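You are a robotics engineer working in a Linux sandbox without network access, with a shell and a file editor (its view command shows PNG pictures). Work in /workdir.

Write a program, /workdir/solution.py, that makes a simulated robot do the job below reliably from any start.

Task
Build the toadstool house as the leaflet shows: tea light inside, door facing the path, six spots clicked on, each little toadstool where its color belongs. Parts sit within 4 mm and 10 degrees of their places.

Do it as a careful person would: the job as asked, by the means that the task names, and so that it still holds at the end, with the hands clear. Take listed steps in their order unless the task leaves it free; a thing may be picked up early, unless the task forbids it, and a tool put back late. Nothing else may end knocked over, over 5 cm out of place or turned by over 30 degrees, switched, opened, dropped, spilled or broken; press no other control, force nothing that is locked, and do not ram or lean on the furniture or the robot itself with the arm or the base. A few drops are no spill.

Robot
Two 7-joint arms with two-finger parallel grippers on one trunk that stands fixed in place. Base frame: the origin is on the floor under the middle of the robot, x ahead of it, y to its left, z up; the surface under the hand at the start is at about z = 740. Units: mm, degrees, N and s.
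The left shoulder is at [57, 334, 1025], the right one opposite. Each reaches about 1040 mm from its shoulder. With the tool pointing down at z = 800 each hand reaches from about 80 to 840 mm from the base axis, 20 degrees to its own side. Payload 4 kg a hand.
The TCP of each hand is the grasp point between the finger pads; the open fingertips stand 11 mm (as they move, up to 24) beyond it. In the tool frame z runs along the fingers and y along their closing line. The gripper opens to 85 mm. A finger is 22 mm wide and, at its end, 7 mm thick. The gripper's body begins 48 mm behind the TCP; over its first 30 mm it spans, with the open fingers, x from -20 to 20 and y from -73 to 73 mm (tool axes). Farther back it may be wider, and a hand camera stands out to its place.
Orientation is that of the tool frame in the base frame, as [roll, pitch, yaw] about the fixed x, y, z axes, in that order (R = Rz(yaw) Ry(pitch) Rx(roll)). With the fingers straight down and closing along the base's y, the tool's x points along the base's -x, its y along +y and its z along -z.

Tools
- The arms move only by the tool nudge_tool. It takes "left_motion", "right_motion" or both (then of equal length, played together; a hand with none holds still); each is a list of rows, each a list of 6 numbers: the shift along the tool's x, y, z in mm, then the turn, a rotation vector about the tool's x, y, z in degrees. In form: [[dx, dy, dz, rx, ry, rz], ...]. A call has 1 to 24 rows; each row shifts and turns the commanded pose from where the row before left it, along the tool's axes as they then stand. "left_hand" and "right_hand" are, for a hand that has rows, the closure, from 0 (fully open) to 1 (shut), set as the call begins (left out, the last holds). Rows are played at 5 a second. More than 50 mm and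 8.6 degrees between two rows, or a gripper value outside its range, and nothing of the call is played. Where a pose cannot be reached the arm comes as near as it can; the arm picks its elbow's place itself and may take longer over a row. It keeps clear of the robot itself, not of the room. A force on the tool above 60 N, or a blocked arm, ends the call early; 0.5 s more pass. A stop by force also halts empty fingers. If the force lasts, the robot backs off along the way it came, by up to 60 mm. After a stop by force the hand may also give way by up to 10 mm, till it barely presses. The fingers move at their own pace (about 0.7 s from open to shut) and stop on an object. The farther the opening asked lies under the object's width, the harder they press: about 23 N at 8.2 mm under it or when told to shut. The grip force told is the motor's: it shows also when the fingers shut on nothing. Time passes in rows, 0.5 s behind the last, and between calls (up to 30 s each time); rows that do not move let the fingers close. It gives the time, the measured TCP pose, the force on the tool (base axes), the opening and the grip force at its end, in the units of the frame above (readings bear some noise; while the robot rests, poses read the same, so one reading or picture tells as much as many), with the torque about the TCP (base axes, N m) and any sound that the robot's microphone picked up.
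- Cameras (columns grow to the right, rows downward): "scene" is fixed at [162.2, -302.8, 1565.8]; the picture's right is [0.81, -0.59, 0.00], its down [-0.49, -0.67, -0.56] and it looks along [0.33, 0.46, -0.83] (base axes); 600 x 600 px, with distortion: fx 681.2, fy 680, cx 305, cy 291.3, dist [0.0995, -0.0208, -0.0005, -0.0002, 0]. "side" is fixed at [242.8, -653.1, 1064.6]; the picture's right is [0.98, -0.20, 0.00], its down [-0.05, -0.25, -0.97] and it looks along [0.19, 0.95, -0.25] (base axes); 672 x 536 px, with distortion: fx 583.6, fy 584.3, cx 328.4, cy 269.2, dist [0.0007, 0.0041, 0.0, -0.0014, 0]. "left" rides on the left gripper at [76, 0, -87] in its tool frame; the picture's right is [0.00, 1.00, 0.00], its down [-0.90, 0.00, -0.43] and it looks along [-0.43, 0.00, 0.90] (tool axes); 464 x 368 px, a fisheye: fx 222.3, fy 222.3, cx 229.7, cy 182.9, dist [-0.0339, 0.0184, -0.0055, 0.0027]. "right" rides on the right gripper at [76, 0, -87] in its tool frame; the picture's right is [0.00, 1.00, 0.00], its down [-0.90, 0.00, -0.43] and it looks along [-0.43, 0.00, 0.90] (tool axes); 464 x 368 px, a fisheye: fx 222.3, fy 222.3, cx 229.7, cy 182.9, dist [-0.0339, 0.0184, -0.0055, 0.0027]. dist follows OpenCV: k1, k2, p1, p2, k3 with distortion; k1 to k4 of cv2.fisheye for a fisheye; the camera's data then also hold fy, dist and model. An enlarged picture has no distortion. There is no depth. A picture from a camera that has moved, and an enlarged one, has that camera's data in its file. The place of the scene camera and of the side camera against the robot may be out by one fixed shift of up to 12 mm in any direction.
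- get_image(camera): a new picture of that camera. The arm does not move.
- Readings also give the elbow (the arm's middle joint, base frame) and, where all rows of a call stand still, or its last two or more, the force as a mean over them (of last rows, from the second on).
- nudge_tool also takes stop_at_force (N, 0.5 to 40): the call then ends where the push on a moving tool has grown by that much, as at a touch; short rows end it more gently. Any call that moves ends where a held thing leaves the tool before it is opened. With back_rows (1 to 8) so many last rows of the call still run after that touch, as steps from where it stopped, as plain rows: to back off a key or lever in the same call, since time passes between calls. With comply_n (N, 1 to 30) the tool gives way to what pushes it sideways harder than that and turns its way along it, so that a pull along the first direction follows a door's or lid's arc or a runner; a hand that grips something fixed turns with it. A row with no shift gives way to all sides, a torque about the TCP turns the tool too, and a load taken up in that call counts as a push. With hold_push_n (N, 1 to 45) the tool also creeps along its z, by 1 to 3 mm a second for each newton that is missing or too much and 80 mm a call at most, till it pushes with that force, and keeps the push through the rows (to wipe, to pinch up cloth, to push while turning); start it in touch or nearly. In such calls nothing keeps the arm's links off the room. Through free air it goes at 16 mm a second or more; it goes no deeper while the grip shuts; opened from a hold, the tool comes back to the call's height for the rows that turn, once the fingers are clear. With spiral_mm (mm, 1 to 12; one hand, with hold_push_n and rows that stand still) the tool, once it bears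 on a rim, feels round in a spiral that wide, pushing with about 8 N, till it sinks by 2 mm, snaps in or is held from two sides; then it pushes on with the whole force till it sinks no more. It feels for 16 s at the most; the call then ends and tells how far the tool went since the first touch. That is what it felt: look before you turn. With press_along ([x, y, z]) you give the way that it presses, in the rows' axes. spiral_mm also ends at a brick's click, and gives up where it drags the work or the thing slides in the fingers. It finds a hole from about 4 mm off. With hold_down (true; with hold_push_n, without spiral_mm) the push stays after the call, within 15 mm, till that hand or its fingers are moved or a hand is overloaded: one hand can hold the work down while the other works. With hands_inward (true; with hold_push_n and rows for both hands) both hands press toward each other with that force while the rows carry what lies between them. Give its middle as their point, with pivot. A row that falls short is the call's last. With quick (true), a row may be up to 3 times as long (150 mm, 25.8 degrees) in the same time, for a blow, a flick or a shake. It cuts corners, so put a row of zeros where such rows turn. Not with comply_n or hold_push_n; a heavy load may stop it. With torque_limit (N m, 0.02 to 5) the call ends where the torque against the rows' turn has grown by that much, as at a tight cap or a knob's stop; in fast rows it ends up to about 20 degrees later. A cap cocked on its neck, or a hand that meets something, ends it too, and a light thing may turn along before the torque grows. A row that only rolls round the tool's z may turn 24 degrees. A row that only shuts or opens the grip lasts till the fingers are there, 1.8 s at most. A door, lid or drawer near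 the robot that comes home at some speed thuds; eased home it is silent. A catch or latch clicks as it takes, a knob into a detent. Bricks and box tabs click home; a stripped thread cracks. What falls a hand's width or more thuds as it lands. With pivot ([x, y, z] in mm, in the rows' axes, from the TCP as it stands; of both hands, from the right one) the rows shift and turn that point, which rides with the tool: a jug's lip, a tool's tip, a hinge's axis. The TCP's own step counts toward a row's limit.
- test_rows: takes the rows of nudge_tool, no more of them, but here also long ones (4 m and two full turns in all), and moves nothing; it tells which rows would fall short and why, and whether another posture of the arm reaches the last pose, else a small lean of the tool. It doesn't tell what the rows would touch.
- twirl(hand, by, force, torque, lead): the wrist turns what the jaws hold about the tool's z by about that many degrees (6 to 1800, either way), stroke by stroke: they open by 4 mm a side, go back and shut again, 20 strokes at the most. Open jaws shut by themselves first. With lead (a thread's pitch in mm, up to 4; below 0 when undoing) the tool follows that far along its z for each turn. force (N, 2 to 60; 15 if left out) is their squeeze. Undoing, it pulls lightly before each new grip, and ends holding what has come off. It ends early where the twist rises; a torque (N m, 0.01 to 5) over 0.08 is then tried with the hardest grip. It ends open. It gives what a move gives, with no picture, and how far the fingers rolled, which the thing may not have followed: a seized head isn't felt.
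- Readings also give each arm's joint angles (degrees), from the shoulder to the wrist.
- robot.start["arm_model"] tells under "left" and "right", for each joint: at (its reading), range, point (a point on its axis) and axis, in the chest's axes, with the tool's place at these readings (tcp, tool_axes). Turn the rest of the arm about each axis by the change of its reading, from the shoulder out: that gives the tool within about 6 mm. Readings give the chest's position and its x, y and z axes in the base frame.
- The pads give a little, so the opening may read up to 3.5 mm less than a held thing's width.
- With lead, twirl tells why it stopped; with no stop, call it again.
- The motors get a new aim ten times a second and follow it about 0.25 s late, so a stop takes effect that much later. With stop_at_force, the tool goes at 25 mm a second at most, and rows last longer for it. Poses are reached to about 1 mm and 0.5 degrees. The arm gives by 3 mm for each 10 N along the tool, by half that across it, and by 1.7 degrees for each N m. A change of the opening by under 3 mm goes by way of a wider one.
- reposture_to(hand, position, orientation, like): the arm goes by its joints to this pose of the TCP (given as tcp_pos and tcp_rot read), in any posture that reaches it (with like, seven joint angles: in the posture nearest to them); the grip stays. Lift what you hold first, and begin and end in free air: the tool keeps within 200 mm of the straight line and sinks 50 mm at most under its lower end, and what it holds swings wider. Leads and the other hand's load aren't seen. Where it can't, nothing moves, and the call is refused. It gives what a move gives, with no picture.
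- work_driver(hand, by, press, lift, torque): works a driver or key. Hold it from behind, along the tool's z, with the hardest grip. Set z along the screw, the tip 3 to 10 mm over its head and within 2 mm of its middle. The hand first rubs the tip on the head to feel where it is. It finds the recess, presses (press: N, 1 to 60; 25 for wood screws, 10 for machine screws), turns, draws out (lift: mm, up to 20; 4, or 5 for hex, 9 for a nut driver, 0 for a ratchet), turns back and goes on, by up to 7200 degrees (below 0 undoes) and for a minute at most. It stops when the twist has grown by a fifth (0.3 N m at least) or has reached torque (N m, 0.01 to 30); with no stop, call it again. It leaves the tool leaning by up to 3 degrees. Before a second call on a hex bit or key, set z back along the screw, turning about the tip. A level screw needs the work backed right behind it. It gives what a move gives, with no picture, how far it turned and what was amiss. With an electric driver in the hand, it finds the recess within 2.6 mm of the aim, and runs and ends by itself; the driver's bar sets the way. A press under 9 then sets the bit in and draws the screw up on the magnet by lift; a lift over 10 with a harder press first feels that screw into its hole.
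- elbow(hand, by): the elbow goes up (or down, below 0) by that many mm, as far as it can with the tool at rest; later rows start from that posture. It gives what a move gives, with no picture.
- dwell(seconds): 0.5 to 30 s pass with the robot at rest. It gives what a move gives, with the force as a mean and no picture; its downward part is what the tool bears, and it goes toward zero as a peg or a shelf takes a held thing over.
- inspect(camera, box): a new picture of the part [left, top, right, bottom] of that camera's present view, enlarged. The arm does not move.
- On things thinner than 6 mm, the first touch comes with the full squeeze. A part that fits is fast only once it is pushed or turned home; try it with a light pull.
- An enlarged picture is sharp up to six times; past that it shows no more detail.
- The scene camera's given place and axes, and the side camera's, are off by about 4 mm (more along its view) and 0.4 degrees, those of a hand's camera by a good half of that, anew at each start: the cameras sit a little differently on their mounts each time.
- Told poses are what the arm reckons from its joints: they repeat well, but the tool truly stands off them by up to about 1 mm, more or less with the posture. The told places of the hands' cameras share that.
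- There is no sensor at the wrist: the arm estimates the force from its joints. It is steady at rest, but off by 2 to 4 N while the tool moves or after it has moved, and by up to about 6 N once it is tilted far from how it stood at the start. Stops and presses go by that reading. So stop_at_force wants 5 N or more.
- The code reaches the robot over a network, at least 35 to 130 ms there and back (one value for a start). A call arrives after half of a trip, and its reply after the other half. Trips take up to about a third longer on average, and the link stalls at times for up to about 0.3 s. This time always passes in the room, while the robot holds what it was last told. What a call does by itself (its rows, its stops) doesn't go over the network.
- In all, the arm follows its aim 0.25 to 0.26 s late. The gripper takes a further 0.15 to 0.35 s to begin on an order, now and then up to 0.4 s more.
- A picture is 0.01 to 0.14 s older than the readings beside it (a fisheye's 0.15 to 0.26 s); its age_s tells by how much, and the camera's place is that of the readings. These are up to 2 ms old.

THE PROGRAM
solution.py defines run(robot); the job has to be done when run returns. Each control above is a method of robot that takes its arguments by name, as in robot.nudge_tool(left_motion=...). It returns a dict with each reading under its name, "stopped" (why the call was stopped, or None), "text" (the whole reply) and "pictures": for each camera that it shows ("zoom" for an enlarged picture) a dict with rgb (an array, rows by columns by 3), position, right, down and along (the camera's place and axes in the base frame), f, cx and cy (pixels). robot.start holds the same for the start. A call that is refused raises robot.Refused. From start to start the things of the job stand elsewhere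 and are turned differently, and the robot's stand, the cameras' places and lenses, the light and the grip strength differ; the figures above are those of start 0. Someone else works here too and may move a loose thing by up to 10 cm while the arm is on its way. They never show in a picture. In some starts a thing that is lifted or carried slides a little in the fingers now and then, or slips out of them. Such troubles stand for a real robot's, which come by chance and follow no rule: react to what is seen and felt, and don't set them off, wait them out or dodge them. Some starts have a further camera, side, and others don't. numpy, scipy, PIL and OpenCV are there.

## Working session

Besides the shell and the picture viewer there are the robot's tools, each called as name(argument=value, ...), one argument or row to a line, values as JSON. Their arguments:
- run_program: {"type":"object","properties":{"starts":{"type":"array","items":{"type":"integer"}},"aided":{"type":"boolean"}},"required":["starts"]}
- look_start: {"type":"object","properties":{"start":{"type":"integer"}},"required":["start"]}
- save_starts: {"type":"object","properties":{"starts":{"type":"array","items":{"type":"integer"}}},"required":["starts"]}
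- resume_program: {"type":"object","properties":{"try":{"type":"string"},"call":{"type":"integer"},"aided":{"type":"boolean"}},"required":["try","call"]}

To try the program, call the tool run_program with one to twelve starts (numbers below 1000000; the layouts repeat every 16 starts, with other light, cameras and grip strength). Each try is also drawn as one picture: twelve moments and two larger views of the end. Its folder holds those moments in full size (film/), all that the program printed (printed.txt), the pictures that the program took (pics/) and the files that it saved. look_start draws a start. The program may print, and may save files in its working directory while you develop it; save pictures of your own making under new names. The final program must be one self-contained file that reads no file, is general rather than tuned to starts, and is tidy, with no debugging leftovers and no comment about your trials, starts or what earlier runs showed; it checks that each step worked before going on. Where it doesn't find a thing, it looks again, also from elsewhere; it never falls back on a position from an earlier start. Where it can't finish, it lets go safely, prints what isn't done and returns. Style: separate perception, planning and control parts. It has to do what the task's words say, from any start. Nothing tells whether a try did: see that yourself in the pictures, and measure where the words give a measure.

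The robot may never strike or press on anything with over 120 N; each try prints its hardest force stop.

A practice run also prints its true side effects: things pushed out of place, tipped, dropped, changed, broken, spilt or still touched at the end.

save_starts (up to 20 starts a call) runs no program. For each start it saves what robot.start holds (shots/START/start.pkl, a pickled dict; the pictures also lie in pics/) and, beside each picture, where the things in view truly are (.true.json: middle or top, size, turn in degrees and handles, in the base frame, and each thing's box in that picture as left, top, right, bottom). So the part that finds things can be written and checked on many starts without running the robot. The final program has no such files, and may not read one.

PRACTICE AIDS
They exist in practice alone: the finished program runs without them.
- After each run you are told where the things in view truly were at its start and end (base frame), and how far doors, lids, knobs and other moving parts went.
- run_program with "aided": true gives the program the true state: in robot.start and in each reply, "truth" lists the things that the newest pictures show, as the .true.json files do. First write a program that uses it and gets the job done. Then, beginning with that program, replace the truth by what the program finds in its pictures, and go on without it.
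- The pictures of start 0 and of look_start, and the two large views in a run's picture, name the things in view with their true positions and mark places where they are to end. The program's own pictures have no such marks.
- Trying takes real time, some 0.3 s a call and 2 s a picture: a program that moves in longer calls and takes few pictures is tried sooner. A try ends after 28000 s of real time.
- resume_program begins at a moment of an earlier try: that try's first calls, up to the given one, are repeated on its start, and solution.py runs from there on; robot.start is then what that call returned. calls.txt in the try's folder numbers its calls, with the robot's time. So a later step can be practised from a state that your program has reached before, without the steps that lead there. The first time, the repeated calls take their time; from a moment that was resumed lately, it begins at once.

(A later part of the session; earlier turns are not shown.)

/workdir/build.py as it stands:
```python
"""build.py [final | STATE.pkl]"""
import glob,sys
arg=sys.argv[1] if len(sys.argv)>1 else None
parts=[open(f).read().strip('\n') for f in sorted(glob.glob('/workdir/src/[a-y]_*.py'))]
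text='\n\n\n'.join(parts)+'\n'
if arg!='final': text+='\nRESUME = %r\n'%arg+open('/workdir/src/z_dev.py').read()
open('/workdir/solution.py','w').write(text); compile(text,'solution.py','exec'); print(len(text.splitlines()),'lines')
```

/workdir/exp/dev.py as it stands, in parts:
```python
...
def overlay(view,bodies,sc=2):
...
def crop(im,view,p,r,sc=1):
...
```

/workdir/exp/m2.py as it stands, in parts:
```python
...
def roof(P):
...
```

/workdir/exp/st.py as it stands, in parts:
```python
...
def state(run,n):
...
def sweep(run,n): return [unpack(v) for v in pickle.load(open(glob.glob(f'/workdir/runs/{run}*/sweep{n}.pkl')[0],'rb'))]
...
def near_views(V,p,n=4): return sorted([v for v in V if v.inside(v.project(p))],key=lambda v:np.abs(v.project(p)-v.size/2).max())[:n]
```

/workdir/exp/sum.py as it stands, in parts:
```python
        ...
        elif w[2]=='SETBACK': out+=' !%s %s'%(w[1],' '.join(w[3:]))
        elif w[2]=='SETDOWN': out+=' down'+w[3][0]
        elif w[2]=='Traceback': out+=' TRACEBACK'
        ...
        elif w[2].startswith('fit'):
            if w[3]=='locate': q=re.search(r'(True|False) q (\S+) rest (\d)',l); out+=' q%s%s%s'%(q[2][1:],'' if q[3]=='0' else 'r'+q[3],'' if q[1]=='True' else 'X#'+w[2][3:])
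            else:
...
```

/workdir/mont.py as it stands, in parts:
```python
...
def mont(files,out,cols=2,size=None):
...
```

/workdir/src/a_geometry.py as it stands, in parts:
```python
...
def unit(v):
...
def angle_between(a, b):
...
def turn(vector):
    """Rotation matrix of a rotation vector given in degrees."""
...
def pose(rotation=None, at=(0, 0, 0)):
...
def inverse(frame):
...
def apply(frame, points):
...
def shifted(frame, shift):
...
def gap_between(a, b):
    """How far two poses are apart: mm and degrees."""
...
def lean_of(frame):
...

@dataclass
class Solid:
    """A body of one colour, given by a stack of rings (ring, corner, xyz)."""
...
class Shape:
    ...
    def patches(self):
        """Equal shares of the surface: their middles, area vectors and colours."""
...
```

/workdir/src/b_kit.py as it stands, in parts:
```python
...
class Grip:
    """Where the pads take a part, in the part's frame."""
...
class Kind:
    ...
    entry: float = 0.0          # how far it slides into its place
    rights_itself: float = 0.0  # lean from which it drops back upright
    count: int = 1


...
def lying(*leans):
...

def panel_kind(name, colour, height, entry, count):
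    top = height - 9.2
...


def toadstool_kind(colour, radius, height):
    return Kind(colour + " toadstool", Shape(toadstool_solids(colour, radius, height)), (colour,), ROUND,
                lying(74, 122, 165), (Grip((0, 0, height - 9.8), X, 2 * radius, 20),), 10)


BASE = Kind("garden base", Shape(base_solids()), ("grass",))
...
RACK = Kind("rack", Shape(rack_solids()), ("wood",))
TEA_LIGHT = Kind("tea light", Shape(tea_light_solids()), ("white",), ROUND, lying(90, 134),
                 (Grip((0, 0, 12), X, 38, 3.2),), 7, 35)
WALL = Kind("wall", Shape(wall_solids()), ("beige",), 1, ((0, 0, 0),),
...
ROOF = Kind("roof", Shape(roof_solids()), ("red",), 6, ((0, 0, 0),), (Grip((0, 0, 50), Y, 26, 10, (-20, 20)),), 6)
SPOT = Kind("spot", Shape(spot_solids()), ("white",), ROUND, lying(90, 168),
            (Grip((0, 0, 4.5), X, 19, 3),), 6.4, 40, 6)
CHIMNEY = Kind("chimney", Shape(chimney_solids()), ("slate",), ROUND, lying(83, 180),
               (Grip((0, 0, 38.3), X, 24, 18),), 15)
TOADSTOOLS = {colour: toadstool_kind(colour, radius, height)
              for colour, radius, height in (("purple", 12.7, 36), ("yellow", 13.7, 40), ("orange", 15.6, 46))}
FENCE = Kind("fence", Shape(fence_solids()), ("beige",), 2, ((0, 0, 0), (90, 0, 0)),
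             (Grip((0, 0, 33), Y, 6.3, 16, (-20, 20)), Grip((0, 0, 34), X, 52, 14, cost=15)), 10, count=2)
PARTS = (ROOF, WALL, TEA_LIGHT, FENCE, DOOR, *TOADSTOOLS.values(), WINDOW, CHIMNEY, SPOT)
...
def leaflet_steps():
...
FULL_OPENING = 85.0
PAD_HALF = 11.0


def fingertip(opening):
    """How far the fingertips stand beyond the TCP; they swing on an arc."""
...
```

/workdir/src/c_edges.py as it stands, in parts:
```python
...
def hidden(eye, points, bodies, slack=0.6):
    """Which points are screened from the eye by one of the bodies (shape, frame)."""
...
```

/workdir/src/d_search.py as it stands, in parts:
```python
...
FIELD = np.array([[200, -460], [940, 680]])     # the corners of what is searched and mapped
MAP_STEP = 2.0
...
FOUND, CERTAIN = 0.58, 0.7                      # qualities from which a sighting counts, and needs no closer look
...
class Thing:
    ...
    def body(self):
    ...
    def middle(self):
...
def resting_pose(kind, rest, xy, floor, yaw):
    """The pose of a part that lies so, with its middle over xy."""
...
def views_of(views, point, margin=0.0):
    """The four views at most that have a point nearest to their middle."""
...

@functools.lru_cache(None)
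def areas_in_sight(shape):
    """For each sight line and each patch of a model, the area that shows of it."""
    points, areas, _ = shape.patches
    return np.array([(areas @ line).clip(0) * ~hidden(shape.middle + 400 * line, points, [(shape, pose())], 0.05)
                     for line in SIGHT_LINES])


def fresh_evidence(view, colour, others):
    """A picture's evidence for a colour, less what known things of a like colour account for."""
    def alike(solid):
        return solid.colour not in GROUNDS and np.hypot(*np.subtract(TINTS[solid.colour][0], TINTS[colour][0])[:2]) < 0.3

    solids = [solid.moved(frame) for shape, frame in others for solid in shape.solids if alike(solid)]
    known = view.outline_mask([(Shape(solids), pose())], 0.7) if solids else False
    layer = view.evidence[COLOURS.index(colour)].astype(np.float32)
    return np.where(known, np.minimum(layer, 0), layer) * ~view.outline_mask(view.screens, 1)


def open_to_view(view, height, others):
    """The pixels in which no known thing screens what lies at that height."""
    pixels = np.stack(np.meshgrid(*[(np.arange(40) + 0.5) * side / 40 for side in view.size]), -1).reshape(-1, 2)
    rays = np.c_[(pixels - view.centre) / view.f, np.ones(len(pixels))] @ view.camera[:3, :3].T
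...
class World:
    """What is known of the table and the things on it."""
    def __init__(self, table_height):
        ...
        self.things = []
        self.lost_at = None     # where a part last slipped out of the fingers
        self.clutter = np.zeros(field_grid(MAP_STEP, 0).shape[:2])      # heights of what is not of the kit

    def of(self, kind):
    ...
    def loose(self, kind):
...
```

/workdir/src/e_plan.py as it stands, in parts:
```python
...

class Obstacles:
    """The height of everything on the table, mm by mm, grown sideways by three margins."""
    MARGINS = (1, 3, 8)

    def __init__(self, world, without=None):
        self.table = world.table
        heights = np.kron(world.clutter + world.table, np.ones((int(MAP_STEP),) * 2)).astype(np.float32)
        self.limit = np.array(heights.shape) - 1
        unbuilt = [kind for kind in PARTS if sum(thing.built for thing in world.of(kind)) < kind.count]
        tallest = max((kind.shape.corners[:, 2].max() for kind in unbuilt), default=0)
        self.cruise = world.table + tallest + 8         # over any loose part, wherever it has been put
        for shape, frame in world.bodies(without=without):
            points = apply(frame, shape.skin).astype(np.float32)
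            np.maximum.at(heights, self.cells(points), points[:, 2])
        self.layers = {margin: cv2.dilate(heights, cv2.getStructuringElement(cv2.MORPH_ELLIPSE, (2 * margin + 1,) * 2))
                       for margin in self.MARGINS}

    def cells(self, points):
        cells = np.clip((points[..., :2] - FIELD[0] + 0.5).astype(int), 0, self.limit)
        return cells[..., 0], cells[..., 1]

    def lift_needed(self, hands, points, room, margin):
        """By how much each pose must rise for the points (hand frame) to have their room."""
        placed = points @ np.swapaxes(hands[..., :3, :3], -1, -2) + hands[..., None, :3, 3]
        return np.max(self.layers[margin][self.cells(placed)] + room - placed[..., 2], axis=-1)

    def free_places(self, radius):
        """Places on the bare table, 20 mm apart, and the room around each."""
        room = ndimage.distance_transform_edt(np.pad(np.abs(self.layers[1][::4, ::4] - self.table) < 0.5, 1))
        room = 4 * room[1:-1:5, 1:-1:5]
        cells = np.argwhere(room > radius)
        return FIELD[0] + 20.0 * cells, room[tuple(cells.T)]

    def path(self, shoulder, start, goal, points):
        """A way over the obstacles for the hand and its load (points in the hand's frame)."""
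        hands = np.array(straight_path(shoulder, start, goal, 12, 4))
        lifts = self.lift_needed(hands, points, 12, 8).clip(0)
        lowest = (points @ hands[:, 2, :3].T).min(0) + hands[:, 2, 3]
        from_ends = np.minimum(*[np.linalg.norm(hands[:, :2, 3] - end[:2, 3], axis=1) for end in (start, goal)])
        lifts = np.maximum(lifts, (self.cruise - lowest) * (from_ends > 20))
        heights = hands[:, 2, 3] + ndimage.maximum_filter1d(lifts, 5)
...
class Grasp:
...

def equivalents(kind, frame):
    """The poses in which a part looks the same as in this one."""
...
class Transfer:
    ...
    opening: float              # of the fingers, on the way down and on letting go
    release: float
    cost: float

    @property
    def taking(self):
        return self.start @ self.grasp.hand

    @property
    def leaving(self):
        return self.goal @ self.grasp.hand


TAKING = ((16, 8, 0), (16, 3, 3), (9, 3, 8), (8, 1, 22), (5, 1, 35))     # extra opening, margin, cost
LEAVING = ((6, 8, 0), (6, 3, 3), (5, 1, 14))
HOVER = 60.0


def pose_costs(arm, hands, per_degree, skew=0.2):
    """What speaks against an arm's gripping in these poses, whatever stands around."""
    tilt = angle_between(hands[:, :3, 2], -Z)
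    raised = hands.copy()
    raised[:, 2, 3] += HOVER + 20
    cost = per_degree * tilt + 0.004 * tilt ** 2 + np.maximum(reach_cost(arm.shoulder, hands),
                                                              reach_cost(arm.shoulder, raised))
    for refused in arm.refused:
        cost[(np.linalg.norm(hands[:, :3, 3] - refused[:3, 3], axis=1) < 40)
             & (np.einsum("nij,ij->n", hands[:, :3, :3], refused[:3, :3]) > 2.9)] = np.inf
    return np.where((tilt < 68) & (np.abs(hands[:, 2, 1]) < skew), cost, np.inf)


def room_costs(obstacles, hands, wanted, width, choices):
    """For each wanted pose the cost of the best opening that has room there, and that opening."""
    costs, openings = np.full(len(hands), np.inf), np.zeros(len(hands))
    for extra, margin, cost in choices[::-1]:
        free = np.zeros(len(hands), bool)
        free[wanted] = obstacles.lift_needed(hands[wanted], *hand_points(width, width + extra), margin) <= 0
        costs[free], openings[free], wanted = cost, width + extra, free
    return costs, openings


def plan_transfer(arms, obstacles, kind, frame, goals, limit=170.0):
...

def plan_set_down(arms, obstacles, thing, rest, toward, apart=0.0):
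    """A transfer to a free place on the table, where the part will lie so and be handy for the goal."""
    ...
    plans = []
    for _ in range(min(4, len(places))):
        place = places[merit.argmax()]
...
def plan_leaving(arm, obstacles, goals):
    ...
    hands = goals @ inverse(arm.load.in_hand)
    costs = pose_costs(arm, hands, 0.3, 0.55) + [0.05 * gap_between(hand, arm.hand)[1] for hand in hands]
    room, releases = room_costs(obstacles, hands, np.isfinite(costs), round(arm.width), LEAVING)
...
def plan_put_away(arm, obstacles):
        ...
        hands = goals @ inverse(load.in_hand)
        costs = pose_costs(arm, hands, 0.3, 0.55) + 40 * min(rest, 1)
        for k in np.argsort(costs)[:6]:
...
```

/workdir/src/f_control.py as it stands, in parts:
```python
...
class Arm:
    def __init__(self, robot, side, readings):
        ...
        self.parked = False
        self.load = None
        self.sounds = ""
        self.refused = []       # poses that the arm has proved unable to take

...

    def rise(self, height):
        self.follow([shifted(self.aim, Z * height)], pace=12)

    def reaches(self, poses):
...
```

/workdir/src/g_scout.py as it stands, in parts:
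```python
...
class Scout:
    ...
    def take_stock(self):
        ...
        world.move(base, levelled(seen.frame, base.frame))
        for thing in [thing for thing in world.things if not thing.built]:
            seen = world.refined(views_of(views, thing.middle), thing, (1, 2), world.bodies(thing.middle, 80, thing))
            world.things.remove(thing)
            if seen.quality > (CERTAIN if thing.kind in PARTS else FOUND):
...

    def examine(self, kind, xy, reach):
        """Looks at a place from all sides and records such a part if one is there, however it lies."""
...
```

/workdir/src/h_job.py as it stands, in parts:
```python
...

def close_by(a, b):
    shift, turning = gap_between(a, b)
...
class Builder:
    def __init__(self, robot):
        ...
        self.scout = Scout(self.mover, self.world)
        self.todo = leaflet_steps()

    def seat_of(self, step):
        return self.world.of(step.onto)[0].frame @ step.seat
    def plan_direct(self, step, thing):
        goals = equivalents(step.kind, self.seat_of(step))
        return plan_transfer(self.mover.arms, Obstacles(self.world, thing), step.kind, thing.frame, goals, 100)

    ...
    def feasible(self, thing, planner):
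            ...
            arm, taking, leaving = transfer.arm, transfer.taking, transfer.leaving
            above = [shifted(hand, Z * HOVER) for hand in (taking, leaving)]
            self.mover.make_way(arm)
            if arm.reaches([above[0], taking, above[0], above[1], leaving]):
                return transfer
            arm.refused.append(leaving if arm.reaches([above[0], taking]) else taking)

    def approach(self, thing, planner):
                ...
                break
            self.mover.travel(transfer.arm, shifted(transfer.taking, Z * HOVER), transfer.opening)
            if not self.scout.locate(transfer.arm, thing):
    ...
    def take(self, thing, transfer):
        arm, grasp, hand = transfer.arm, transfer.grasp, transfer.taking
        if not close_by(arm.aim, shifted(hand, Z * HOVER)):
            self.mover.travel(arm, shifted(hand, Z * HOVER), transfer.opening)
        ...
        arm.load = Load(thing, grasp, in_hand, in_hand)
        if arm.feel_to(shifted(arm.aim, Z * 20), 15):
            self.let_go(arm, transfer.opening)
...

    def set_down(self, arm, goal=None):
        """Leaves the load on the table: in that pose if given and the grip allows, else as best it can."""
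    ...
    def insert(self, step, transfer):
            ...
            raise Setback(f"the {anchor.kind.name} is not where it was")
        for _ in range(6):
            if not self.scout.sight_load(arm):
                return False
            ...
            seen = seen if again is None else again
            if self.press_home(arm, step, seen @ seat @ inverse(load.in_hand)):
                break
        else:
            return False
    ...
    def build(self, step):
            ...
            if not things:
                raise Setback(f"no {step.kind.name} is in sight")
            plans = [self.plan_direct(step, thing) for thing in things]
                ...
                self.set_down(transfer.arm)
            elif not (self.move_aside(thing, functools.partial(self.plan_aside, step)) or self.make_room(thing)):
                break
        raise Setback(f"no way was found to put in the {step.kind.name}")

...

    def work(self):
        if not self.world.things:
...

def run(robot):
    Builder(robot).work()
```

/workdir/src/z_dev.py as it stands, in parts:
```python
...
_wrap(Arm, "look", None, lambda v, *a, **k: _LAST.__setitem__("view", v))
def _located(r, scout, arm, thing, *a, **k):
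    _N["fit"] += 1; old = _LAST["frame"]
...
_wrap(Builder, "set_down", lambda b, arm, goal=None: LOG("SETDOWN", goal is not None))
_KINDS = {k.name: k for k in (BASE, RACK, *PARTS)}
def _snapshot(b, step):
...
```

```bash
cd /workdir && cat > exp/ed.py <<'EOF'
def sub(f,a,b):
    f='/workdir/src/'+F[f] if f in F else f; s=open(f).read(); assert s.count(a)==1,(f,a,s.count(a)); open(f,'w').write(s.replace(a,b))
def between(f,a,b,new):
    f='/workdir/src/'+F[f] if f in F else f; s=open(f).read(); assert s.count(a)==1,(f,a,s.count(a)); i=s.index(a); j=s.index(b,i) if b else len(s); open(f,'w').write(s[:i]+new+s[j:])
import os
F={n[0]:n for n in os.listdir('/workdir/src') if n.endswith('.py')}
EOF
python3 - <<'EOF'
exec(open('/workdir/exp/ed.py').read())
sub('g','''        for thing in [thing for thing in world.things if not thing.built]:
''','''        for thing in [thing for thing in world.things if not thing.built]:
            world.last_seen[thing.kind] = thing.middle[:2]
''') if False else None
between('g','        for thing in [thing for thing in world.things if not thing.built]:','    def examine','''        doubtful = []
        for thing in [thing for thing in world.things if not thing.built]:
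            seen = world.refined(views_of(views, thing.middle), thing, (1, 2), world.bodies(thing.middle, 80, thing))
            world.things.remove(thing)
            if seen.quality > (CERTAIN if thing.kind in PARTS else FOUND):
                world.things.append(seen)
            elif seen.quality > 0.3:
                doubtful.append(thing)
        world.search(views, RACK, FOUND)
        self.find_parts(views, doubtful)

    def find_parts(self, views, doubtful=()):
        """Searches the pictures for the parts, then looks from close by wherever a missing one may be."""
        world = self.world
        world.map_clutter(views)
        seeds = {kind: world.search(views, kind, CERTAIN) for kind in PARTS}
        world.map_clutter(views)
        for kind in PARTS:
            near = 20 + 0.6 * kind.shape.radius
            places = [(thing.middle[:2], near) for thing in doubtful if thing.kind is kind]
            places += [(xy, near) for xy in seeds[kind][:8]]
            if kind in world.lost_at:
                places.insert(2, (world.lost_at[kind], 65))
            empty = []
            for xy, reach in places:
                if world.missing(kind) and all(np.linalg.norm(xy - other) + reach > 1.6 * near for other in empty):
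                    empty += [] if self.examine(kind, xy, reach) else [xy]
        world.map_clutter(views)

''')
sub('d','''        self.lost_at = None     # where a part last slipped out of the fingers
''','''        self.lost_at = {}       # for kinds of parts: where one last slipped out of the fingers
''')
sub('f','''@dataclass
class Load:''','''class Dropped(Setback):
    def __init__(self, kind, place):
        super().__init__(f"the {kind.name} slipped out of the fingers")
        self.kind, self.place = kind, place


@dataclass
class Load:''')
sub('f','''            self.load = None
            raise Setback("a part slipped out of the fingers")
''','''            kind, self.load = self.load.thing.kind, None
            raise Dropped(kind, self.hand[:2, 3])
''')
sub('f','''    def rise(self, height):
        self.follow([shifted(self.aim, Z * height)], pace=12)
''','''    def withdraw(self, retreat=None):
        """Takes the open fingers off a part, along their faces and then up."""
        clear = shifted(self.aim, retreats(self.aim) if retreat is None else retreat)
        self.follow([clear, shifted(clear, Z * (HOVER - RETREAT))], pace=12)
''')
# kit
sub('b','''lying(74, 122, 165), (Grip((0, 0, height - 9.8), X, 2 * radius, 20),), 10)''','''lying(74, 122, 165), (Grip((0, 0, height - 9.8), X, 2 * radius, 20), end_to_end(height),
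                                      Grip((0, 0, 6), X, 11, 5, cost=40)), 10)''')
sub('b','''def panel_kind(''','''def end_to_end(height):
    """A last resort for a round part that lies where the fingers cannot get at its sides."""
    return Grip((0, 0, height / 2), Z, height, 6, (0, 0), 40)


def panel_kind(''')
sub('b','(Grip((0, 0, 4.5), X, 19, 3),), 6.4, 40, 6)','(Grip((0, 0, 4.5), X, 19, 3), end_to_end(12)), 6.4, 6)')
sub('b','(Grip((0, 0, 38.3), X, 24, 18),), 15)','(Grip((0, 0, 38.3), X, 24, 18), end_to_end(42)), 15)')
sub('b','(Grip((0, 0, 12), X, 38, 3.2),), 7, 35)','(Grip((0, 0, 12), X, 38, 3.2),), 7)')
sub('b','''    rights_itself: float = 0.0  # lean from which it drops back upright
''','')
sub('b','''PAD_HALF = 11.0
''','''CAMERA_AT = (76.0, 0.0, -87.0)
''')
# planner
between('e','''class Obstacles:''','''    def free_places''','''class Obstacles:
    """The height of everything on the table, mm by mm, grown sideways by three margins."""
    MARGINS = (1, 3, 8)

    def __init__(self, world, without=None):
        self.table, self.clutter, self.bodies = world.table, world.clutter, world.bodies(without=without)
        self.limit = np.array(self.clutter.shape) * int(MAP_STEP) - 1
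        self.roof = next((thing.frame for thing in world.of(ROOF) if thing.built), None)
        unbuilt = [kind for kind in PARTS if sum(thing.built for thing in world.of(kind)) < kind.count]
        tallest = max((kind.shape.corners[:, 2].max() for kind in unbuilt), default=0)
        self.cruise = world.table + tallest + 8         # over any loose part, wherever it has been put
        self.layers = self.layers_of(self.bodies)

    def layers_of(self, bodies):
        heights = np.kron(self.clutter + self.table, np.ones((int(MAP_STEP),) * 2)).astype(np.float32)
        for shape, frame in bodies:
            points = apply(frame, shape.skin).astype(np.float32)
            np.maximum.at(heights, self.cells(points), points[:, 2])
        return {margin: cv2.dilate(heights, cv2.getStructuringElement(cv2.MORPH_ELLIPSE, (2 * margin + 1,) * 2))
                for margin in self.MARGINS}

    @functools.cached_property
    def layers_under_roof(self):
        return self.layers_of([body for body in self.bodies if body[1][2, 3] < self.roof[2, 3] - 1])

    def cells(self, points):
        cells = np.clip((points[..., :2] - FIELD[0] + 0.5).astype(int), 0, self.limit)
        return cells[..., 0], cells[..., 1]

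    def near_eaves(self, point):
        return self.roof is not None and point[2] < self.roof[2, 3] and np.hypot(*(point - self.roof[:3, 3])[:2]) < 95

    def lift_needed(self, hands, points, room, margin, eaves=False):
        """By how much each pose must rise for the points (hand frame) to have their room.

        With eaves, the space under the roof's brim counts as free.
        """
        placed = points @ np.swapaxes(hands[..., :3, :3], -1, -2) + hands[..., None, :3, 3]
        cells, z = self.cells(placed), placed[..., 2]
        tops = self.layers[margin][cells]
        if eaves:
            tops = np.where(z < self.roof[2, 3] + 3.5, self.layers_under_roof[margin][cells], tops)
        return np.max(tops + room - z, axis=-1)

''')
between('e','''@functools.lru_cache(None)
def grasps_of''','def equivalents','''@functools.lru_cache(None)
def grasps_of(kind):
    result = []
    foot = kind.shape.corners[kind.shape.corners[:, 2] < 0.1]
    tilts = [0, *[sign * tilt for tilt in (10, 20, *range(30, 181, 15)) for sign in (1, -1)]]
    for grip, tilt, flip in itertools.product(kind.grips, tilts, (1, -1)):
        lengthwise = grip.across[2] > 0.5
        if not grip.tilts[0] <= tilt <= grip.tilts[1] or flip < 0 and kind.symmetry % 2 == 0 and not lengthwise:
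            continue
        along = -Y if lengthwise else -Z
        rotation = turn(grip.across * tilt) @ np.c_[np.cross(flip * grip.across, along), flip * grip.across, along]
        depths = {*(grip.depth * np.array([1, 0.75, 0.5, 0.3])), min(grip.depth, 2.2)}
        for aside, depth in itertools.product((0, 5, -5, 8, -8), depths):
            hand = pose(rotation, grip.centre - rotation @ (aside, 0, fingertip(grip.width) - depth))
            blind = kind.entry >= 10 and hidden(apply(hand, CAMERA_AT), foot, [(kind.shape, pose())]).mean() > 0.88
            shallow = 1 - depth / grip.depth
            cost = grip.cost + 0.28 * aside ** 2 + 30 * shallow ** 2 + 8 * shallow + 20 * blind
            result.append(Grasp(hand, np.array(grip.centre), grip.width, cost))
    return result


''')
between('e','''    release: float
    cost: float
''','def plan_set_down','''    release: float
    retreat: np.ndarray         # the straight way by which the hand comes to the part and takes it off
    cost: float

    @property
    def taking(self):
        return self.start @ self.grasp.hand

    @property
    def hover(self):
        return shifted(self.taking, self.retreat + Z * (HOVER - RETREAT))

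    @property
    def leaving(self):
        return self.goal @ self.grasp.hand


# Ever tighter ways for the fingers: extra opening, margin to the sides, mm by which they may graze, cost.
TAKING = ((16, 8, 0, 0), (16, 3, 0, 3), (9, 3, 0, 8), (8, 1, 0, 22), (5, 1, 0, 35), (5, 1, 1.3, 50))
LEAVING = ((6, 8, 0, 0), (6, 3, 0, 3), (5, 1, 0, 14), (5, 1, 1.3, 35))
HOVER, RETREAT = 60.0, 35.0


def retreats(hands, incline=90):
    """The shift that takes each hand away along the pads' faces: upward, or backward at an incline."""
    closing, angle = hands[..., :3, 1], np.radians(incline)
    line = np.sin(angle) * Z - np.cos(angle) * unit(hands[..., :3, 2] * (1, 1, 0))
    return unit(line - closing * np.sum(line * closing, -1, keepdims=True)) * (RETREAT if incline == 90 else 80)


def pose_costs(arm, hands, per_degree):
    """What speaks against an arm's gripping in these poses, whatever stands around."""
    tilt, skew = angle_between(hands[:, :3, 2], -Z), np.abs(hands[:, 2, 1])
    raised = hands.copy()
    raised[:, 2, 3] += HOVER + 20
    cost = per_degree * tilt + 0.004 * tilt ** 2 + 40 * skew + np.maximum(reach_cost(arm.shoulder, hands),
                                                                          reach_cost(arm.shoulder, raised))
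    for refused in arm.refused:
        cost[(np.linalg.norm(hands[:, :3, 3] - refused[:3, 3], axis=1) < 40)
             & (np.einsum("nij,ij->n", hands[:, :3, :3], refused[:3, :3]) > 2.9)] = np.inf
    return np.where((tilt < 68) & (skew < 0.6), cost, np.inf)


def room_costs(obstacles, hands, wanted, width, choices, offsets=None):
    """For each wanted pose the cost of the best opening that has room there, and that opening.

    Given offsets, the hand must get out from under the eaves by them.
    """
    costs, openings = np.full(len(hands), np.inf), np.zeros(len(hands))
    for extra, margin, grazing, cost in choices[::-1]:
        wanted = wanted.copy()
        for share in (0,) if offsets is None else np.linspace(0, 1, 6):
            moved = hands[wanted]
            moved[:, :3, 3] += share * offsets[wanted] if share else 0
            wanted[wanted] = obstacles.lift_needed(moved, *hand_points(width, width + extra), margin,
                                                   offsets is not None and share < 1) <= grazing
        costs[wanted], openings[wanted] = cost, width + extra
    return costs, openings


def taking_costs(obstacles, kind, grasp, hands, wanted, near_eaves):
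    """For each wanted pose the cost of the best way to a part, its opening and its retreat."""
    costs, openings = room_costs(obstacles, hands, wanted, grasp.width, TAKING)
    ways = retreats(hands)
    load = apply(inverse(grasp.hand), kind.shape.patches[0])
    for incline in (45, 25, 10) if near_eaves else ():
        offsets = retreats(hands, incline)
        room, opening = room_costs(obstacles, hands, wanted & (costs > 25), grasp.width, TAKING, offsets)
        for k in np.flatnonzero(room + 20 < costs):
            passing = np.array([shifted(hands[k], share * offsets[k]) for share in np.linspace(0.1, 1, 10)])
            if obstacles.lift_needed(passing, load, 0, 1, True).max() < 0.5:
                costs[k], openings[k], ways[k] = room[k] + 20, opening[k], offsets[k]
    return costs, openings, ways


def plan_transfer(arms, obstacles, kind, frame, goals, limit=260.0):
    """The cheapest way to take a part from its pose to one of the goals, or None."""
    starts, near_eaves = equivalents(kind, frame), obstacles.near_eaves(apply(frame, kind.shape.middle))
    options, by_rotation = [], {}
    for arm, grasp in itertools.product(arms, grasps_of(kind)):
        key = arm, grasp.hand[:3, :3].tobytes(), grasp.width
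        if key not in by_rotation:
            picks = starts @ grasp.hand
            swing = np.degrees(np.arccos(((np.einsum("nij,ij->n", picks[:, :3, :3], arm.hand[:3, :3]) - 1) / 2).clip(-1, 1)))
            by_rotation[key] = (pose_costs(arm, picks, 0.15) + 0.02 * swing + (5 if arm.parked else 0),
                                pose_costs(arm, goals @ grasp.hand, 0.3))
        taking, leaving = by_rotation[key]
        options.append((grasp.cost + taking.min() + leaving.min(), arm, grasp, taking, leaving))
    best = None
    for bound, arm, grasp, taking, leaving in sorted(options, key=lambda option: option[0]):
        if bound >= limit:
            break
        picks, places = starts @ grasp.hand, goals @ grasp.hand
        room, openings, ways = taking_costs(obstacles, kind, grasp, picks, taking - taking.min() < limit - bound, near_eaves)
        taking = grasp.cost + taking + room
        room, releases = room_costs(obstacles, places, taking.min() + leaving < limit, grasp.width, LEAVING)
        total = taking[:, None] + leaving + room + 0.02 * angle_between(picks[:, None, :3, 0], places[None, :, :3, 0])
        i, j = np.unravel_index(total.argmin(), total.shape)
        if total[i, j] < limit:
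            best = Transfer(arm, grasp, starts[i], goals[j], openings[i], releases[j], ways[i], total[i, j])
            limit = best.cost - 2 - 0.03 * best.cost
    return best


''')
sub('e','pose_costs(arm, hands, 0.3, 0.55) + [0.05','pose_costs(arm, hands, 0.3) + [0.05')
sub('e','pose_costs(arm, hands, 0.3, 0.55) + 40','pose_costs(arm, hands, 0.3) + 40')
sub('e','''    for _ in range(min(4, len(places))):''','''    for _ in range(min(3, len(places))):''')
# job
sub('h','''            above = [shifted(hand, Z * HOVER) for hand in (taking, leaving)]
            self.mover.make_way(arm)
            if arm.reaches([above[0], taking, above[0], above[1], leaving]):
                return transfer
            arm.refused.append(leaving if arm.reaches([above[0], taking]) else taking)
''','''            self.mover.make_way(arm)
            if arm.reaches([transfer.hover, taking, transfer.hover, shifted(leaving, Z * HOVER), leaving]):
                return transfer
            arm.refused.append(leaving if arm.reaches([transfer.hover, taking]) else taking)
''')
sub('h','self.mover.travel(transfer.arm, shifted(transfer.taking, Z * HOVER), transfer.opening)','self.mover.travel(transfer.arm, transfer.hover, transfer.opening)')
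between('h','''        if not close_by(arm.aim, shifted(hand, Z * HOVER)):''','''        miss = ''','''        if not close_by(arm.aim, transfer.hover):
            self.mover.travel(arm, transfer.hover, transfer.opening)
        arm.follow([transfer.hover, shifted(hand, transfer.retreat)], transfer.opening, 15)
        if not arm.feel_to(hand) or gap_between(arm.hand, hand)[0] < 2.5:
            arm.set_fingers(0)
        if not max(1.2, grasp.width - 4) < arm.width < grasp.width + 3:
            self.let_go(arm, max(transfer.opening, arm.width + 4), transfer.retreat)
            raise Setback(f"the fingers did not get hold of the {thing.kind.name}")
''')
between('h','''        if arm.feel_to(shifted(arm.aim, Z * 20), 15):''','''    def set_down''','''        if arm.feel_to(shifted(arm.aim, transfer.retreat), 15):
            arm.feel_to(hand)
            self.let_go(arm, transfer.opening, transfer.retreat)
            raise Setback(f"the {thing.kind.name} does not come free")

    @staticmethod
    def let_go(arm, opening, retreat=None):
        arm.load = None
        arm.set_fingers(opening)
        arm.withdraw(retreat)

''')
sub('h','''        for _ in range(6):
            if not self.scout.sight_load(arm):''','''        misses = 0
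        for _ in range(9):
            if not self.scout.sight_load(arm):''')
sub('h','''            if self.press_home(arm, step, seen @ seat @ inverse(load.in_hand)):
                break
''','''            aside = turn(Z * 135 * misses) @ X * (1.2 if misses > 1 else 0)
            if self.press_home(arm, step, shifted(seen @ seat @ inverse(load.in_hand), aside)):
                break
            misses += 1
''')
sub('h','''            elif not (self.move_aside(thing, functools.partial(self.plan_aside, step)) or self.make_room(thing)):
                break
''','''            elif self.move_aside(thing, functools.partial(self.plan_aside, step)):
                continue
            elif not thing.examined:
                if not self.scout.reexamine(thing):
                    raise Setback(f"the {step.kind.name} is not where it was")
            elif not self.make_room(thing):
                break
''')
between('h','    def work(self):','def run(robot)','''    def attempt(self, step):
        """Tries a step, taking stock after each setback; returns whether it got done."""
        for _ in range(5):
            try:
                if self.in_doubt:
                    self.empty_hands()
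                    self.scout.take_stock()
                    self.in_doubt = False
                self.build(step)
                return True
            except Setback as setback:
                print(f"Setback: {setback}.")
                self.in_doubt = True
                if isinstance(setback, Dropped):
                    self.world.lost_at[setback.kind] = setback.place
                if isinstance(setback, Stuck):
                    self.stuck += 1
                    if self.stuck > 1:
                        break
        return False

    def work(self):
        if not self.world.things:
            self.scout.first_survey()
        undone = []
        while self.todo:
            step, self.stuck = self.todo[0], 0
            if not (any(thing.built for thing in self.world.of(step.onto)) and self.attempt(step)):
                undone.append(step.kind.name)
            self.todo.pop(0)
        self.empty_hands()
        for arm in self.mover.arms:
            self.mover.park(arm)
        if undone:
            print("Not done:", ", ".join(undone))


''')
sub('h','''        self.todo = leaflet_steps()
''','''        self.todo = leaflet_steps()
        self.in_doubt = False       # whether things may be elsewhere than the world's record has them
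''')
sub('h','raise Setback(f"no {step.kind.name} is in sight")','raise Stuck(f"no {step.kind.name} is in sight")')
sub('h','raise Setback(f"no way was found to put in','raise Stuck(f"no way was found to put in')
sub('h','''def close_by(''','''class Stuck(Setback):
    """There is nothing to try, as things are known to stand."""


def close_by(''')
sub('h','goals, 100)','goals, 110)')
# dev hooks
sub('z','''_KINDS = {k.name''','''_recognise = World.recognise
def _rec(w, views, kind, xy, reach, without=None):
    t0 = time.process_time(); t = _recognise(w, views, kind, xy, reach, without); _N["fit"] += 1
    LOG("   fit%d" % _N["fit"], "examine", kind.name, xy, reach, "q %.2f rest %d" % (t.quality, t.rest), t.middle, "lean %.0f" % lean_of(t.frame), "%.0fs" % (time.process_time() - t0))
    with open("fits.pkl", "ab") as f:
        pickle.dump(dict(n=_N["fit"], ctx="examine", views=[_pack(v) for v in views], kind=kind.name, xy=xy, reach=reach, frame=t.frame, others=[_body(b) for b in w.bodies(xy, 200)], fit=t.frame, support=t.quality,
                         things=[(o.kind.name, o.frame, o.rest, o.quality, o.built) for o in w.things], clutter=w.clutter.astype(np.float16)), f)
    return t
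World.recognise = _rec
_follow = Arm.follow; _DROP = dict(rng=None, step=-1, at=None)
def _follow_dropping(arm, poses, opening=None, pace=40.0):
    if DROPS and arm.load and _DROP["at"] is not None and len(poses) > 8:
        way = paced([arm.aim, *poses], pace, 8)[1:]; xy = np.array([p[:2, 3] for p in way])
        moving = np.flatnonzero(np.linalg.norm(xy - xy[0], axis=1) > 15)
        if len(moving) > 2:
            k = moving[int(_DROP["at"] * (len(moving) - 1))]; _DROP["at"] = None; kind = arm.load.thing.kind; w = arm.width
            arm.play(way[:max(1, k - 2)]); arm.load = None; arm.play((way[max(1, k - 2):] + [way[-1]] * 3)[:4], w + 25)
            LOG("DROP", kind.name, way[k][:3, 3]); raise Dropped(kind, way[k][:2, 3])
    return _follow(arm, poses, opening, pace)
Arm.follow = _follow_dropping
def _maybe_drop(b, step):
    _DROP["rng"] = _DROP["rng"] or np.random.default_rng(int(abs(b.mover.arms[0].lens.mount[2, 3]) * 1e6))
    _DROP["at"] = _DROP["rng"].random() ** 0.7 if _DROP["rng"].random() < DROPS * (0.6 if step.kind is SPOT else 1) else None
_wrap(Builder, "attempt", _maybe_drop)
_KINDS = {k.name''')
sub('z','''def _located(r, scout, arm, thing, *a, **k):''','''def _located(r, scout, arm, thing, *a, **k):''')
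s=open('build.py').read().replace("text+='\\nRESUME = %r\\n'%arg","text+='\\nRESUME = %r\\nDROPS = %s\\n'%(arg,os.environ.get('DROPS',0))").replace('import glob,sys','import glob,sys,os'); open('build.py','w').write(s)
sub('exp/sum.py',"""            if w[3]=='locate'""","""            if w[3]=='examine': q=re.search(r'examine (\\S+).* q (\\S+) rest (\\d).* lean (\\d+)',l); out+=' E#%s:%s,%s,l%s'%(w[2][3:],q[1][:4],q[2][1:],q[4])
            elif w[3]=='locate'""")
sub('exp/sum.py',"""        elif w[2]=='SETDOWN'""","""        elif w[2]=='DROP': out+=' DROP'
        elif w[2]=='SETDOWN'""")
EOF
cat > /tmp/t.py <<'EOF'
exec(open('/workdir/exp/st.py').read())
W,A=state('012_start9',606); V=sweep('012_start9',606); W.things=[t for t in W.things if t.built or t.kind is not FENCE]
p=np.array([611,50,752.]); vs=near_views(V,p); print(len(vs))
t0=time.time(); t=W.recognise(vs,FENCE,p[:2]+8,40); print(t.quality,t.middle,lean_of(t.frame),time.time()-t0)
mont([crop(overlay(v,[t.body],2),v,p,50,2) for v in vs],'/tmp/o.png',len(vs),280)
W.things.append(t); t0=time.time(); W.map_clutter(V); print(time.time()-t0)
o=Obstacles(W,t); seat=W.of(BASE)[0].frame@leaflet_steps()[-1].seat
def d(p): return p and (p.arm.side,round(p.cost),p.grasp.width,round(p.grasp.cost),p.opening,angle_between(p.taking[:3,2],-Z).round(),angle_between(p.leaving[:3,2],-Z).round(),p.retreat)
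t0=time.time(); print(d(plan_transfer(A,o,FENCE,t.frame,equivalents(FENCE,seat),110)),time.time()-t0)
for r in (0,1): t0=time.time(); print(r,d(plan_set_down(A,o,t,r,seat[:3,3])),time.time()-t0)
W,A=state('011_start2',596); 
for t in W.things:
  if not t.built and t.kind.name.startswith('yellow'):
    print(t.middle,t.rest,np.linalg.norm(t.middle[:2]-W.of(ROOF)[0].middle[:2])); o=Obstacles(W,t); seat=W.of(BASE)[0].frame@leaflet_steps()[-4].seat
    t0=time.time(); print(d(plan_transfer(A,o,t.kind,t.frame,equivalents(t.kind,seat),110)),time.time()-t0)
    for r in range(t.rest+1): t0=time.time(); print(r,d(plan_set_down(A,o,t,r,seat[:3,3])),time.time()-t0)
W,A=state('012_start8',417); t=W.loose(SPOT)[0]; o=Obstacles(W,t); t0=time.time(); print(d(plan_set_down(A,o,t,0,np.array([500,80,0]))),time.time()-t0)
EOF
OMP_NUM_THREADS=1 python3 /tmp/t.py
```

```text
4
0.77132862640354 [610.88  49.95 752.85] 97.46622487936934 4.538364410400391
4.809987306594849
None 0.3486366271972656
0 None 0.6339459419250488
1 None 0.6248319149017334
[544.43 169.47 763.3 ] 1 64.27150245881421
None 1.9341001510620117
0 None 12.289473056793213
1 None 11.5701265335083
('right', 116, 19, 18, np.float64(24.0), np.float64(10.0), np.float64(10.0), array([ 0., -0., 35.])) 2.960752487182617
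```

View /tmp/o.png

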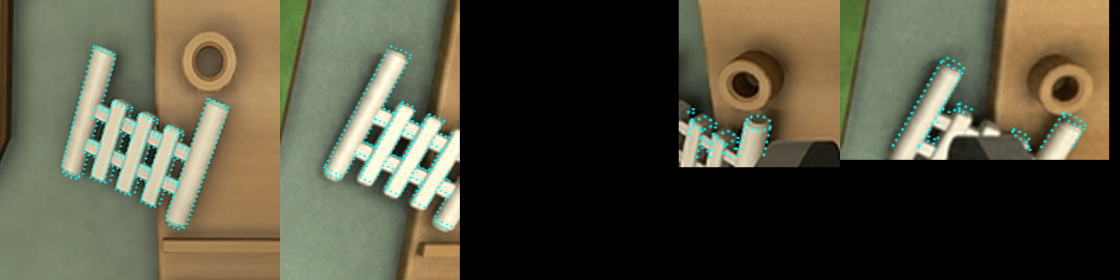

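```bash
cd /workdir && cat >> exp/st.py <<'EOF'
def d(p): return p and (p.arm.side,round(p.cost),p.grasp.width,round(p.grasp.cost),float(p.opening),int(angle_between(p.taking[:3,2],-Z)),int(angle_between(p.leaving[:3,2],-Z)),p.retreat.round())
def why(A,o,t,n=8):
    R=[]; ev=o.near_eaves(t.middle)
    for g in grasps_of(t.kind):
        H=equivalents(t.kind,t.frame)@g.hand; c=np.min([pose_costs(a,H,.15) for a in A],0); ok=(angle_between(H[:,:3,2],-Z)<68)&(np.abs(H[:,2,1])<.6)
        P,room=hand_points(g.width,g.width+5)
        for k in np.flatnonzero(ok):
            pl=apply(H[k],P); cells=o.cells(pl); tops=o.layers[1][cells]
            if ev: tops=np.where(pl[:,2]<o.roof[2,3]+3.5,o.layers_under_roof[1][cells],tops)
            need=tops+room-pl[:,2]; j=need.argmax()
            R.append((round(float(need[j]),1),g.width,round(g.cost),round(float(c[k])) if np.isfinite(c[k]) else None,int(angle_between(H[k,:3,2],-Z)),round(float(H[k,2,1]),2),P[j].round(),round(float(tops[j]))))
    for w in sorted({r[1] for r in R}):
        for r in sorted([r for r in R if r[1]==w],key=lambda r:r[0])[:n]: print(r)
EOF
cat > /tmp/t.py <<'EOF'
exec(open('/workdir/exp/st.py').read())
W,A=state('012_start9',606); V=sweep('012_start9',606); W.things=[t for t in W.things if t.built or t.kind is not FENCE]
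p=np.array([611,50,752.]); vs=near_views(V,p)
t=W.recognise(vs,FENCE,p[:2]+8,40); W.things.append(t);W.map_clutter(V); print(t.frame, W.clutter[195:217,245:265].max())
why(A,Obstacles(W,t),t)
W,A=state('011_start2',596); t=W.loose(TOADSTOOLS['yellow'])[0]; print(inverse(W.of(BASE)[0].frame)@t.frame)
why(A,Obstacles(W,t),t,5)
EOF
OMP_NUM_THREADS=1 python3 /tmp/t.py
```

```text
[[  0.37   0.02  -0.93 631.29]
 [  0.88  -0.31   0.35  42.24]
 [ -0.28  -0.95  -0.13 755.71]
 [  0.     0.     0.     1.  ]] 0.0
(2.9, 52, 61, 28, 27, -0.28, array([11., 36., 21.]), 740)
(2.9, 52, 61, 20, 27, 0.28, array([-11., -36.,  21.]), 740)
(3.3, 52, 61, 33, 40, -0.28, array([11., 36., 21.]), 740)
(3.3, 52, 61, 33, 40, 0.28, array([-11., -36.,  21.]), 740)
(3.4, 52, 43, None, 18, -0.28, array([11., 36., 21.]), 740)
(3.4, 52, 43, 16, 18, 0.28, array([-11., -36.,  21.]), 740)
(4.0, 52, 50, None, 18, -0.28, array([11., 36., 21.]), 740)
(4.0, 52, 50, 16, 18, 0.28, array([-11., -36.,  21.]), 740)
[[-0.66 -0.21  0.72 48.12]
 [ 0.75 -0.18  0.64  2.32]
 [ 0.    0.96  0.28 17.78]
 [ 0.    0.    0.    1.  ]]
(8.0, 11, 67, 45, 54, 0.0, array([-11., -15.,  24.]), 752)
(8.1, 11, 60, 67, 64, -0.25, array([-11.,  15.,  24.]), 752)
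(9.2, 11, 67, 55, 64, 0.0, array([-11., -15.,  24.]), 752)
(9.5, 11, 61, 55, 64, 0.0, array([-11., -15.,  24.]), 752)
(9.6, 11, 58, 55, 64, 0.0, array([-11., -15.,  24.]), 752)
(1.7, 27.4, 38, 46, 54, 0.0, array([-11., -23.,  24.]), 752)
(1.8, 27.4, 69, 51, 49, 0.48, array([ 11., -23.,  24.]), 752)
(1.8, 27.4, 49, 61, 49, -0.48, array([-11.,  23.,  24.]), 752)
(1.9, 27.4, 69, 81, 57, 0.48, array([ 11., -23.,  24.]), 752)
(1.9, 27.4, 49, 76, 57, -0.48, array([-11.,  23.,  24.]), 752)
(1.7, 40, 78, None, 47, 0.28, array([-11., -30.,  23.]), 752)
(1.7, 40, 78, None, 47, -0.28, array([11., 30., 23.]), 752)
(3.6, 40, 78, None, 61, 0.28, array([-16.,   6., -32.]), 784)
(3.7, 40, 67, None, 47, 0.28, array([-11., -30.,  23.]), 752)
(3.7, 40, 67, None, 47, -0.28, array([11., 30., 23.]), 752)
```

```bash
cd /workdir && cat > /tmp/t.py <<'EOF'
exec(open('/workdir/exp/st.py').read())
W,A=state('011_start2',596); t=W.loose(TOADSTOOLS['yellow'])[0]; o=Obstacles(W,t); B=inverse(W.of(BASE)[0].frame)
print(W.of(ROOF)[0].frame[:3,3],[ (x.kind.name[:6],apply(B,x.middle).round()) for x in W.things if x.built and x.kind is not SPOT])
for g in grasps_of(t.kind):
    if g.width<20 or g.width>30: continue
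    H=equivalents(t.kind,t.frame)@g.hand; tl=angle_between(H[:,:3,2],-Z); c=apply(inverse(g.hand),g.centre)
    for k in np.flatnonzero((np.abs(H[:,2,1])<.05)&(tl>35)&(tl<68)&((H[:,:3,2]@t.frame[:3,2])<-.5)):
        if abs(fingertip(g.width)-c[2]-6)>.1: continue
        P,room=hand_points(g.width,g.width+5); pl=apply(H[k],P); cells=o.cells(pl); tops=np.where(pl[:,2]<o.roof[2,3]+3.5,o.layers_under_roof[1][cells],o.layers[1][cells]); need=tops+room-pl[:,2]; j=need.argmax()
        print(int(tl[k]),'cam up' if H[k,2,0]>0 else 'cam dn',c.round(),need[j].round(1),(need>0).sum(),P[j].round(),apply(B,pl[j]).round(),round(tops[j]-740))
W,A=state('012_start9',606); W.things=[t for t in W.things if t.built or t.kind is not FENCE]; seat=W.of(BASE)[0].frame@leaflet_steps()[-1].seat
for yaw in (0,90,180,270):
    t=Thing(FENCE,resting_pose(FENCE,1,(420,100),740,yaw),1); W.clutter[80:140,250:310]=0; o=Obstacles(W)
    print(yaw,d(plan_transfer(A,o,FENCE,t.frame,equivalents(FENCE,seat),260)),d(plan_set_down(A,o,t,0,seat[:3,3])))
EOF
OMP_NUM_THREADS=1 python3 /tmp/t.py
```

```text
[528.27 107.26 808.5 ] [('garden', array([ 0.,  0., 11.])), ('tea li', array([ 0., 30., 30.])), ('wall', array([ 0., 30., 44.])), ('window', array([26., 15., 58.])), ('window', array([-26.,  15.,  58.])), ('door', array([ 0., -0., 48.])), ('roof', array([ 0., 30., 97.])), ('chimne', array([  0.,  30., 131.])), ('purple', array([ 88., -14.,  30.]))]
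64 cam dn [ 0.  0. 18.] 26.7 63 [104.  18. -84.] [185.  99. -23.] 0
64 cam dn [ 5.  0. 18.] 22.2 57 [104.  18. -84.] [183.  98. -18.] 0
64 cam dn [-5.  0. 18.] 31.2 112 [104.  18. -84.] [186. 101. -27.] 0
64 cam dn [ 8.  0. 18.] 19.5 60 [104.  18. -84.] [182.  97. -15.] 0
64 cam dn [-8.  0. 18.] 33.9 176 [104.  18. -84.] [187. 101. -30.] 0
64 cam up [ 0.  0. 18.] 14.7 20 [  0. -30.  18.] [90. -1. 26.] 40
64 cam up [ 5.  0. 18.] 14.1 57 [  6. -30.  18.] [90. -1. 27.] 40
64 cam up [-5.  0. 18.] 15.3 18 [ -6. -30.  18.] [90. -1. 26.] 40
64 cam up [ 8.  0. 18.] 14.2 117 [  8. -30.  18.] [90. -1. 27.] 40
64 cam up [-8.  0. 18.] 15.1 21 [ -8. -30.  18.] [90. -1. 26.] 40
54 cam dn [-0.  0. 18.] 14.7 18 [ 0. 30. 18.] [90. -1. 26.] 40
54 cam dn [ 5.  0. 18.] 15.2 24 [ 6. 30. 18.] [90. -1. 26.] 40
54 cam dn [-5.  0. 18.] 14.2 59 [-6. 30. 18.] [90. -1. 27.] 40
54 cam dn [ 8.  0. 18.] 15.1 31 [ 8. 30. 18.] [90. -1. 26.] 40
54 cam dn [-8.  0. 18.] 14.3 98 [-8. 30. 18.] [90. -1. 27.] 40
54 cam up [ 0.  0. 18.] 14.7 13 [  0. -30.  18.] [90. -1. 26.] 40
54 cam up [ 5.  0. 18.] 14.2 49 [  6. -30.  18.] [90. -1. 27.] 40
54 cam up [-5.  0. 18.] 15.2 24 [ -6. -30.  18.] [90. -1. 26.] 40
54 cam up [ 8.  0. 18.] 14.3 83 [  8. -30.  18.] [90. -1. 27.] 40
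54 cam up [-8.  0. 18.] 15.1 31 [ -8. -30.  18.] [90. -1. 26.] 40
44 cam dn [-0.  0. 18.] 16.8 15 [-6. 30. 18.] [87. -4. 30.] 46
44 cam dn [ 5.  0. 18.] 15.3 30 [-3. 30. 18.] [86. -5. 32.] 46
44 cam dn [-5.  0. 18.] 16.3 36 [-8. 30. 18.] [88. -3. 29.] 44
44 cam dn [ 8.  0. 18.] 15.1 43 [ 0. 30. 18.] [86. -5. 32.] 46
44 cam dn [-8.  0. 18.] 14.3 55 [-8. 30. 18.] [90. -1. 26.] 40
44 cam up [ 0.  0. 18.] 16.8 15 [  6. -30.  18.] [87. -4. 30.] 46
44 cam up [ 5.  0. 18.] 16.3 36 [  8. -30.  18.] [88. -3. 29.] 44
44 cam up [-5.  0. 18.] 15.3 30 [  3. -30.  18.] [86. -5. 32.] 46
44 cam up [ 8.  0. 18.] 14.3 55 [  8. -30.  18.] [90. -1. 26.] 40
44 cam up [-8.  0. 18.] 15.1 43 [  0. -30.  18.] [86. -5. 32.] 46
0 ('right', 174, 52, 61, 57.0, 30, 59, array([ 0., -0., 35.])) ('right', 169, 52, 61, 57.0, 30, 59, array([ 0., -0., 35.]))
90 ('left', 173, 52, 61, 57.0, 45, 45, array([ 0.,  0., 35.])) ('left', 165, 52, 61, 57.0, 45, 45, array([ 0.,  0., 35.]))
180 ('left', 176, 52, 61, 57.0, 45, 45, array([-0.,  0., 35.])) ('left', 168, 52, 61, 57.0, 45, 45, array([-0.,  0., 35.]))
270 ('right', 171, 52, 61, 57.0, 45, 45, array([-0., -0., 35.])) ('right', 166, 52, 61, 57.0, 45, 45, array([-0., -0., 35.]))
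```

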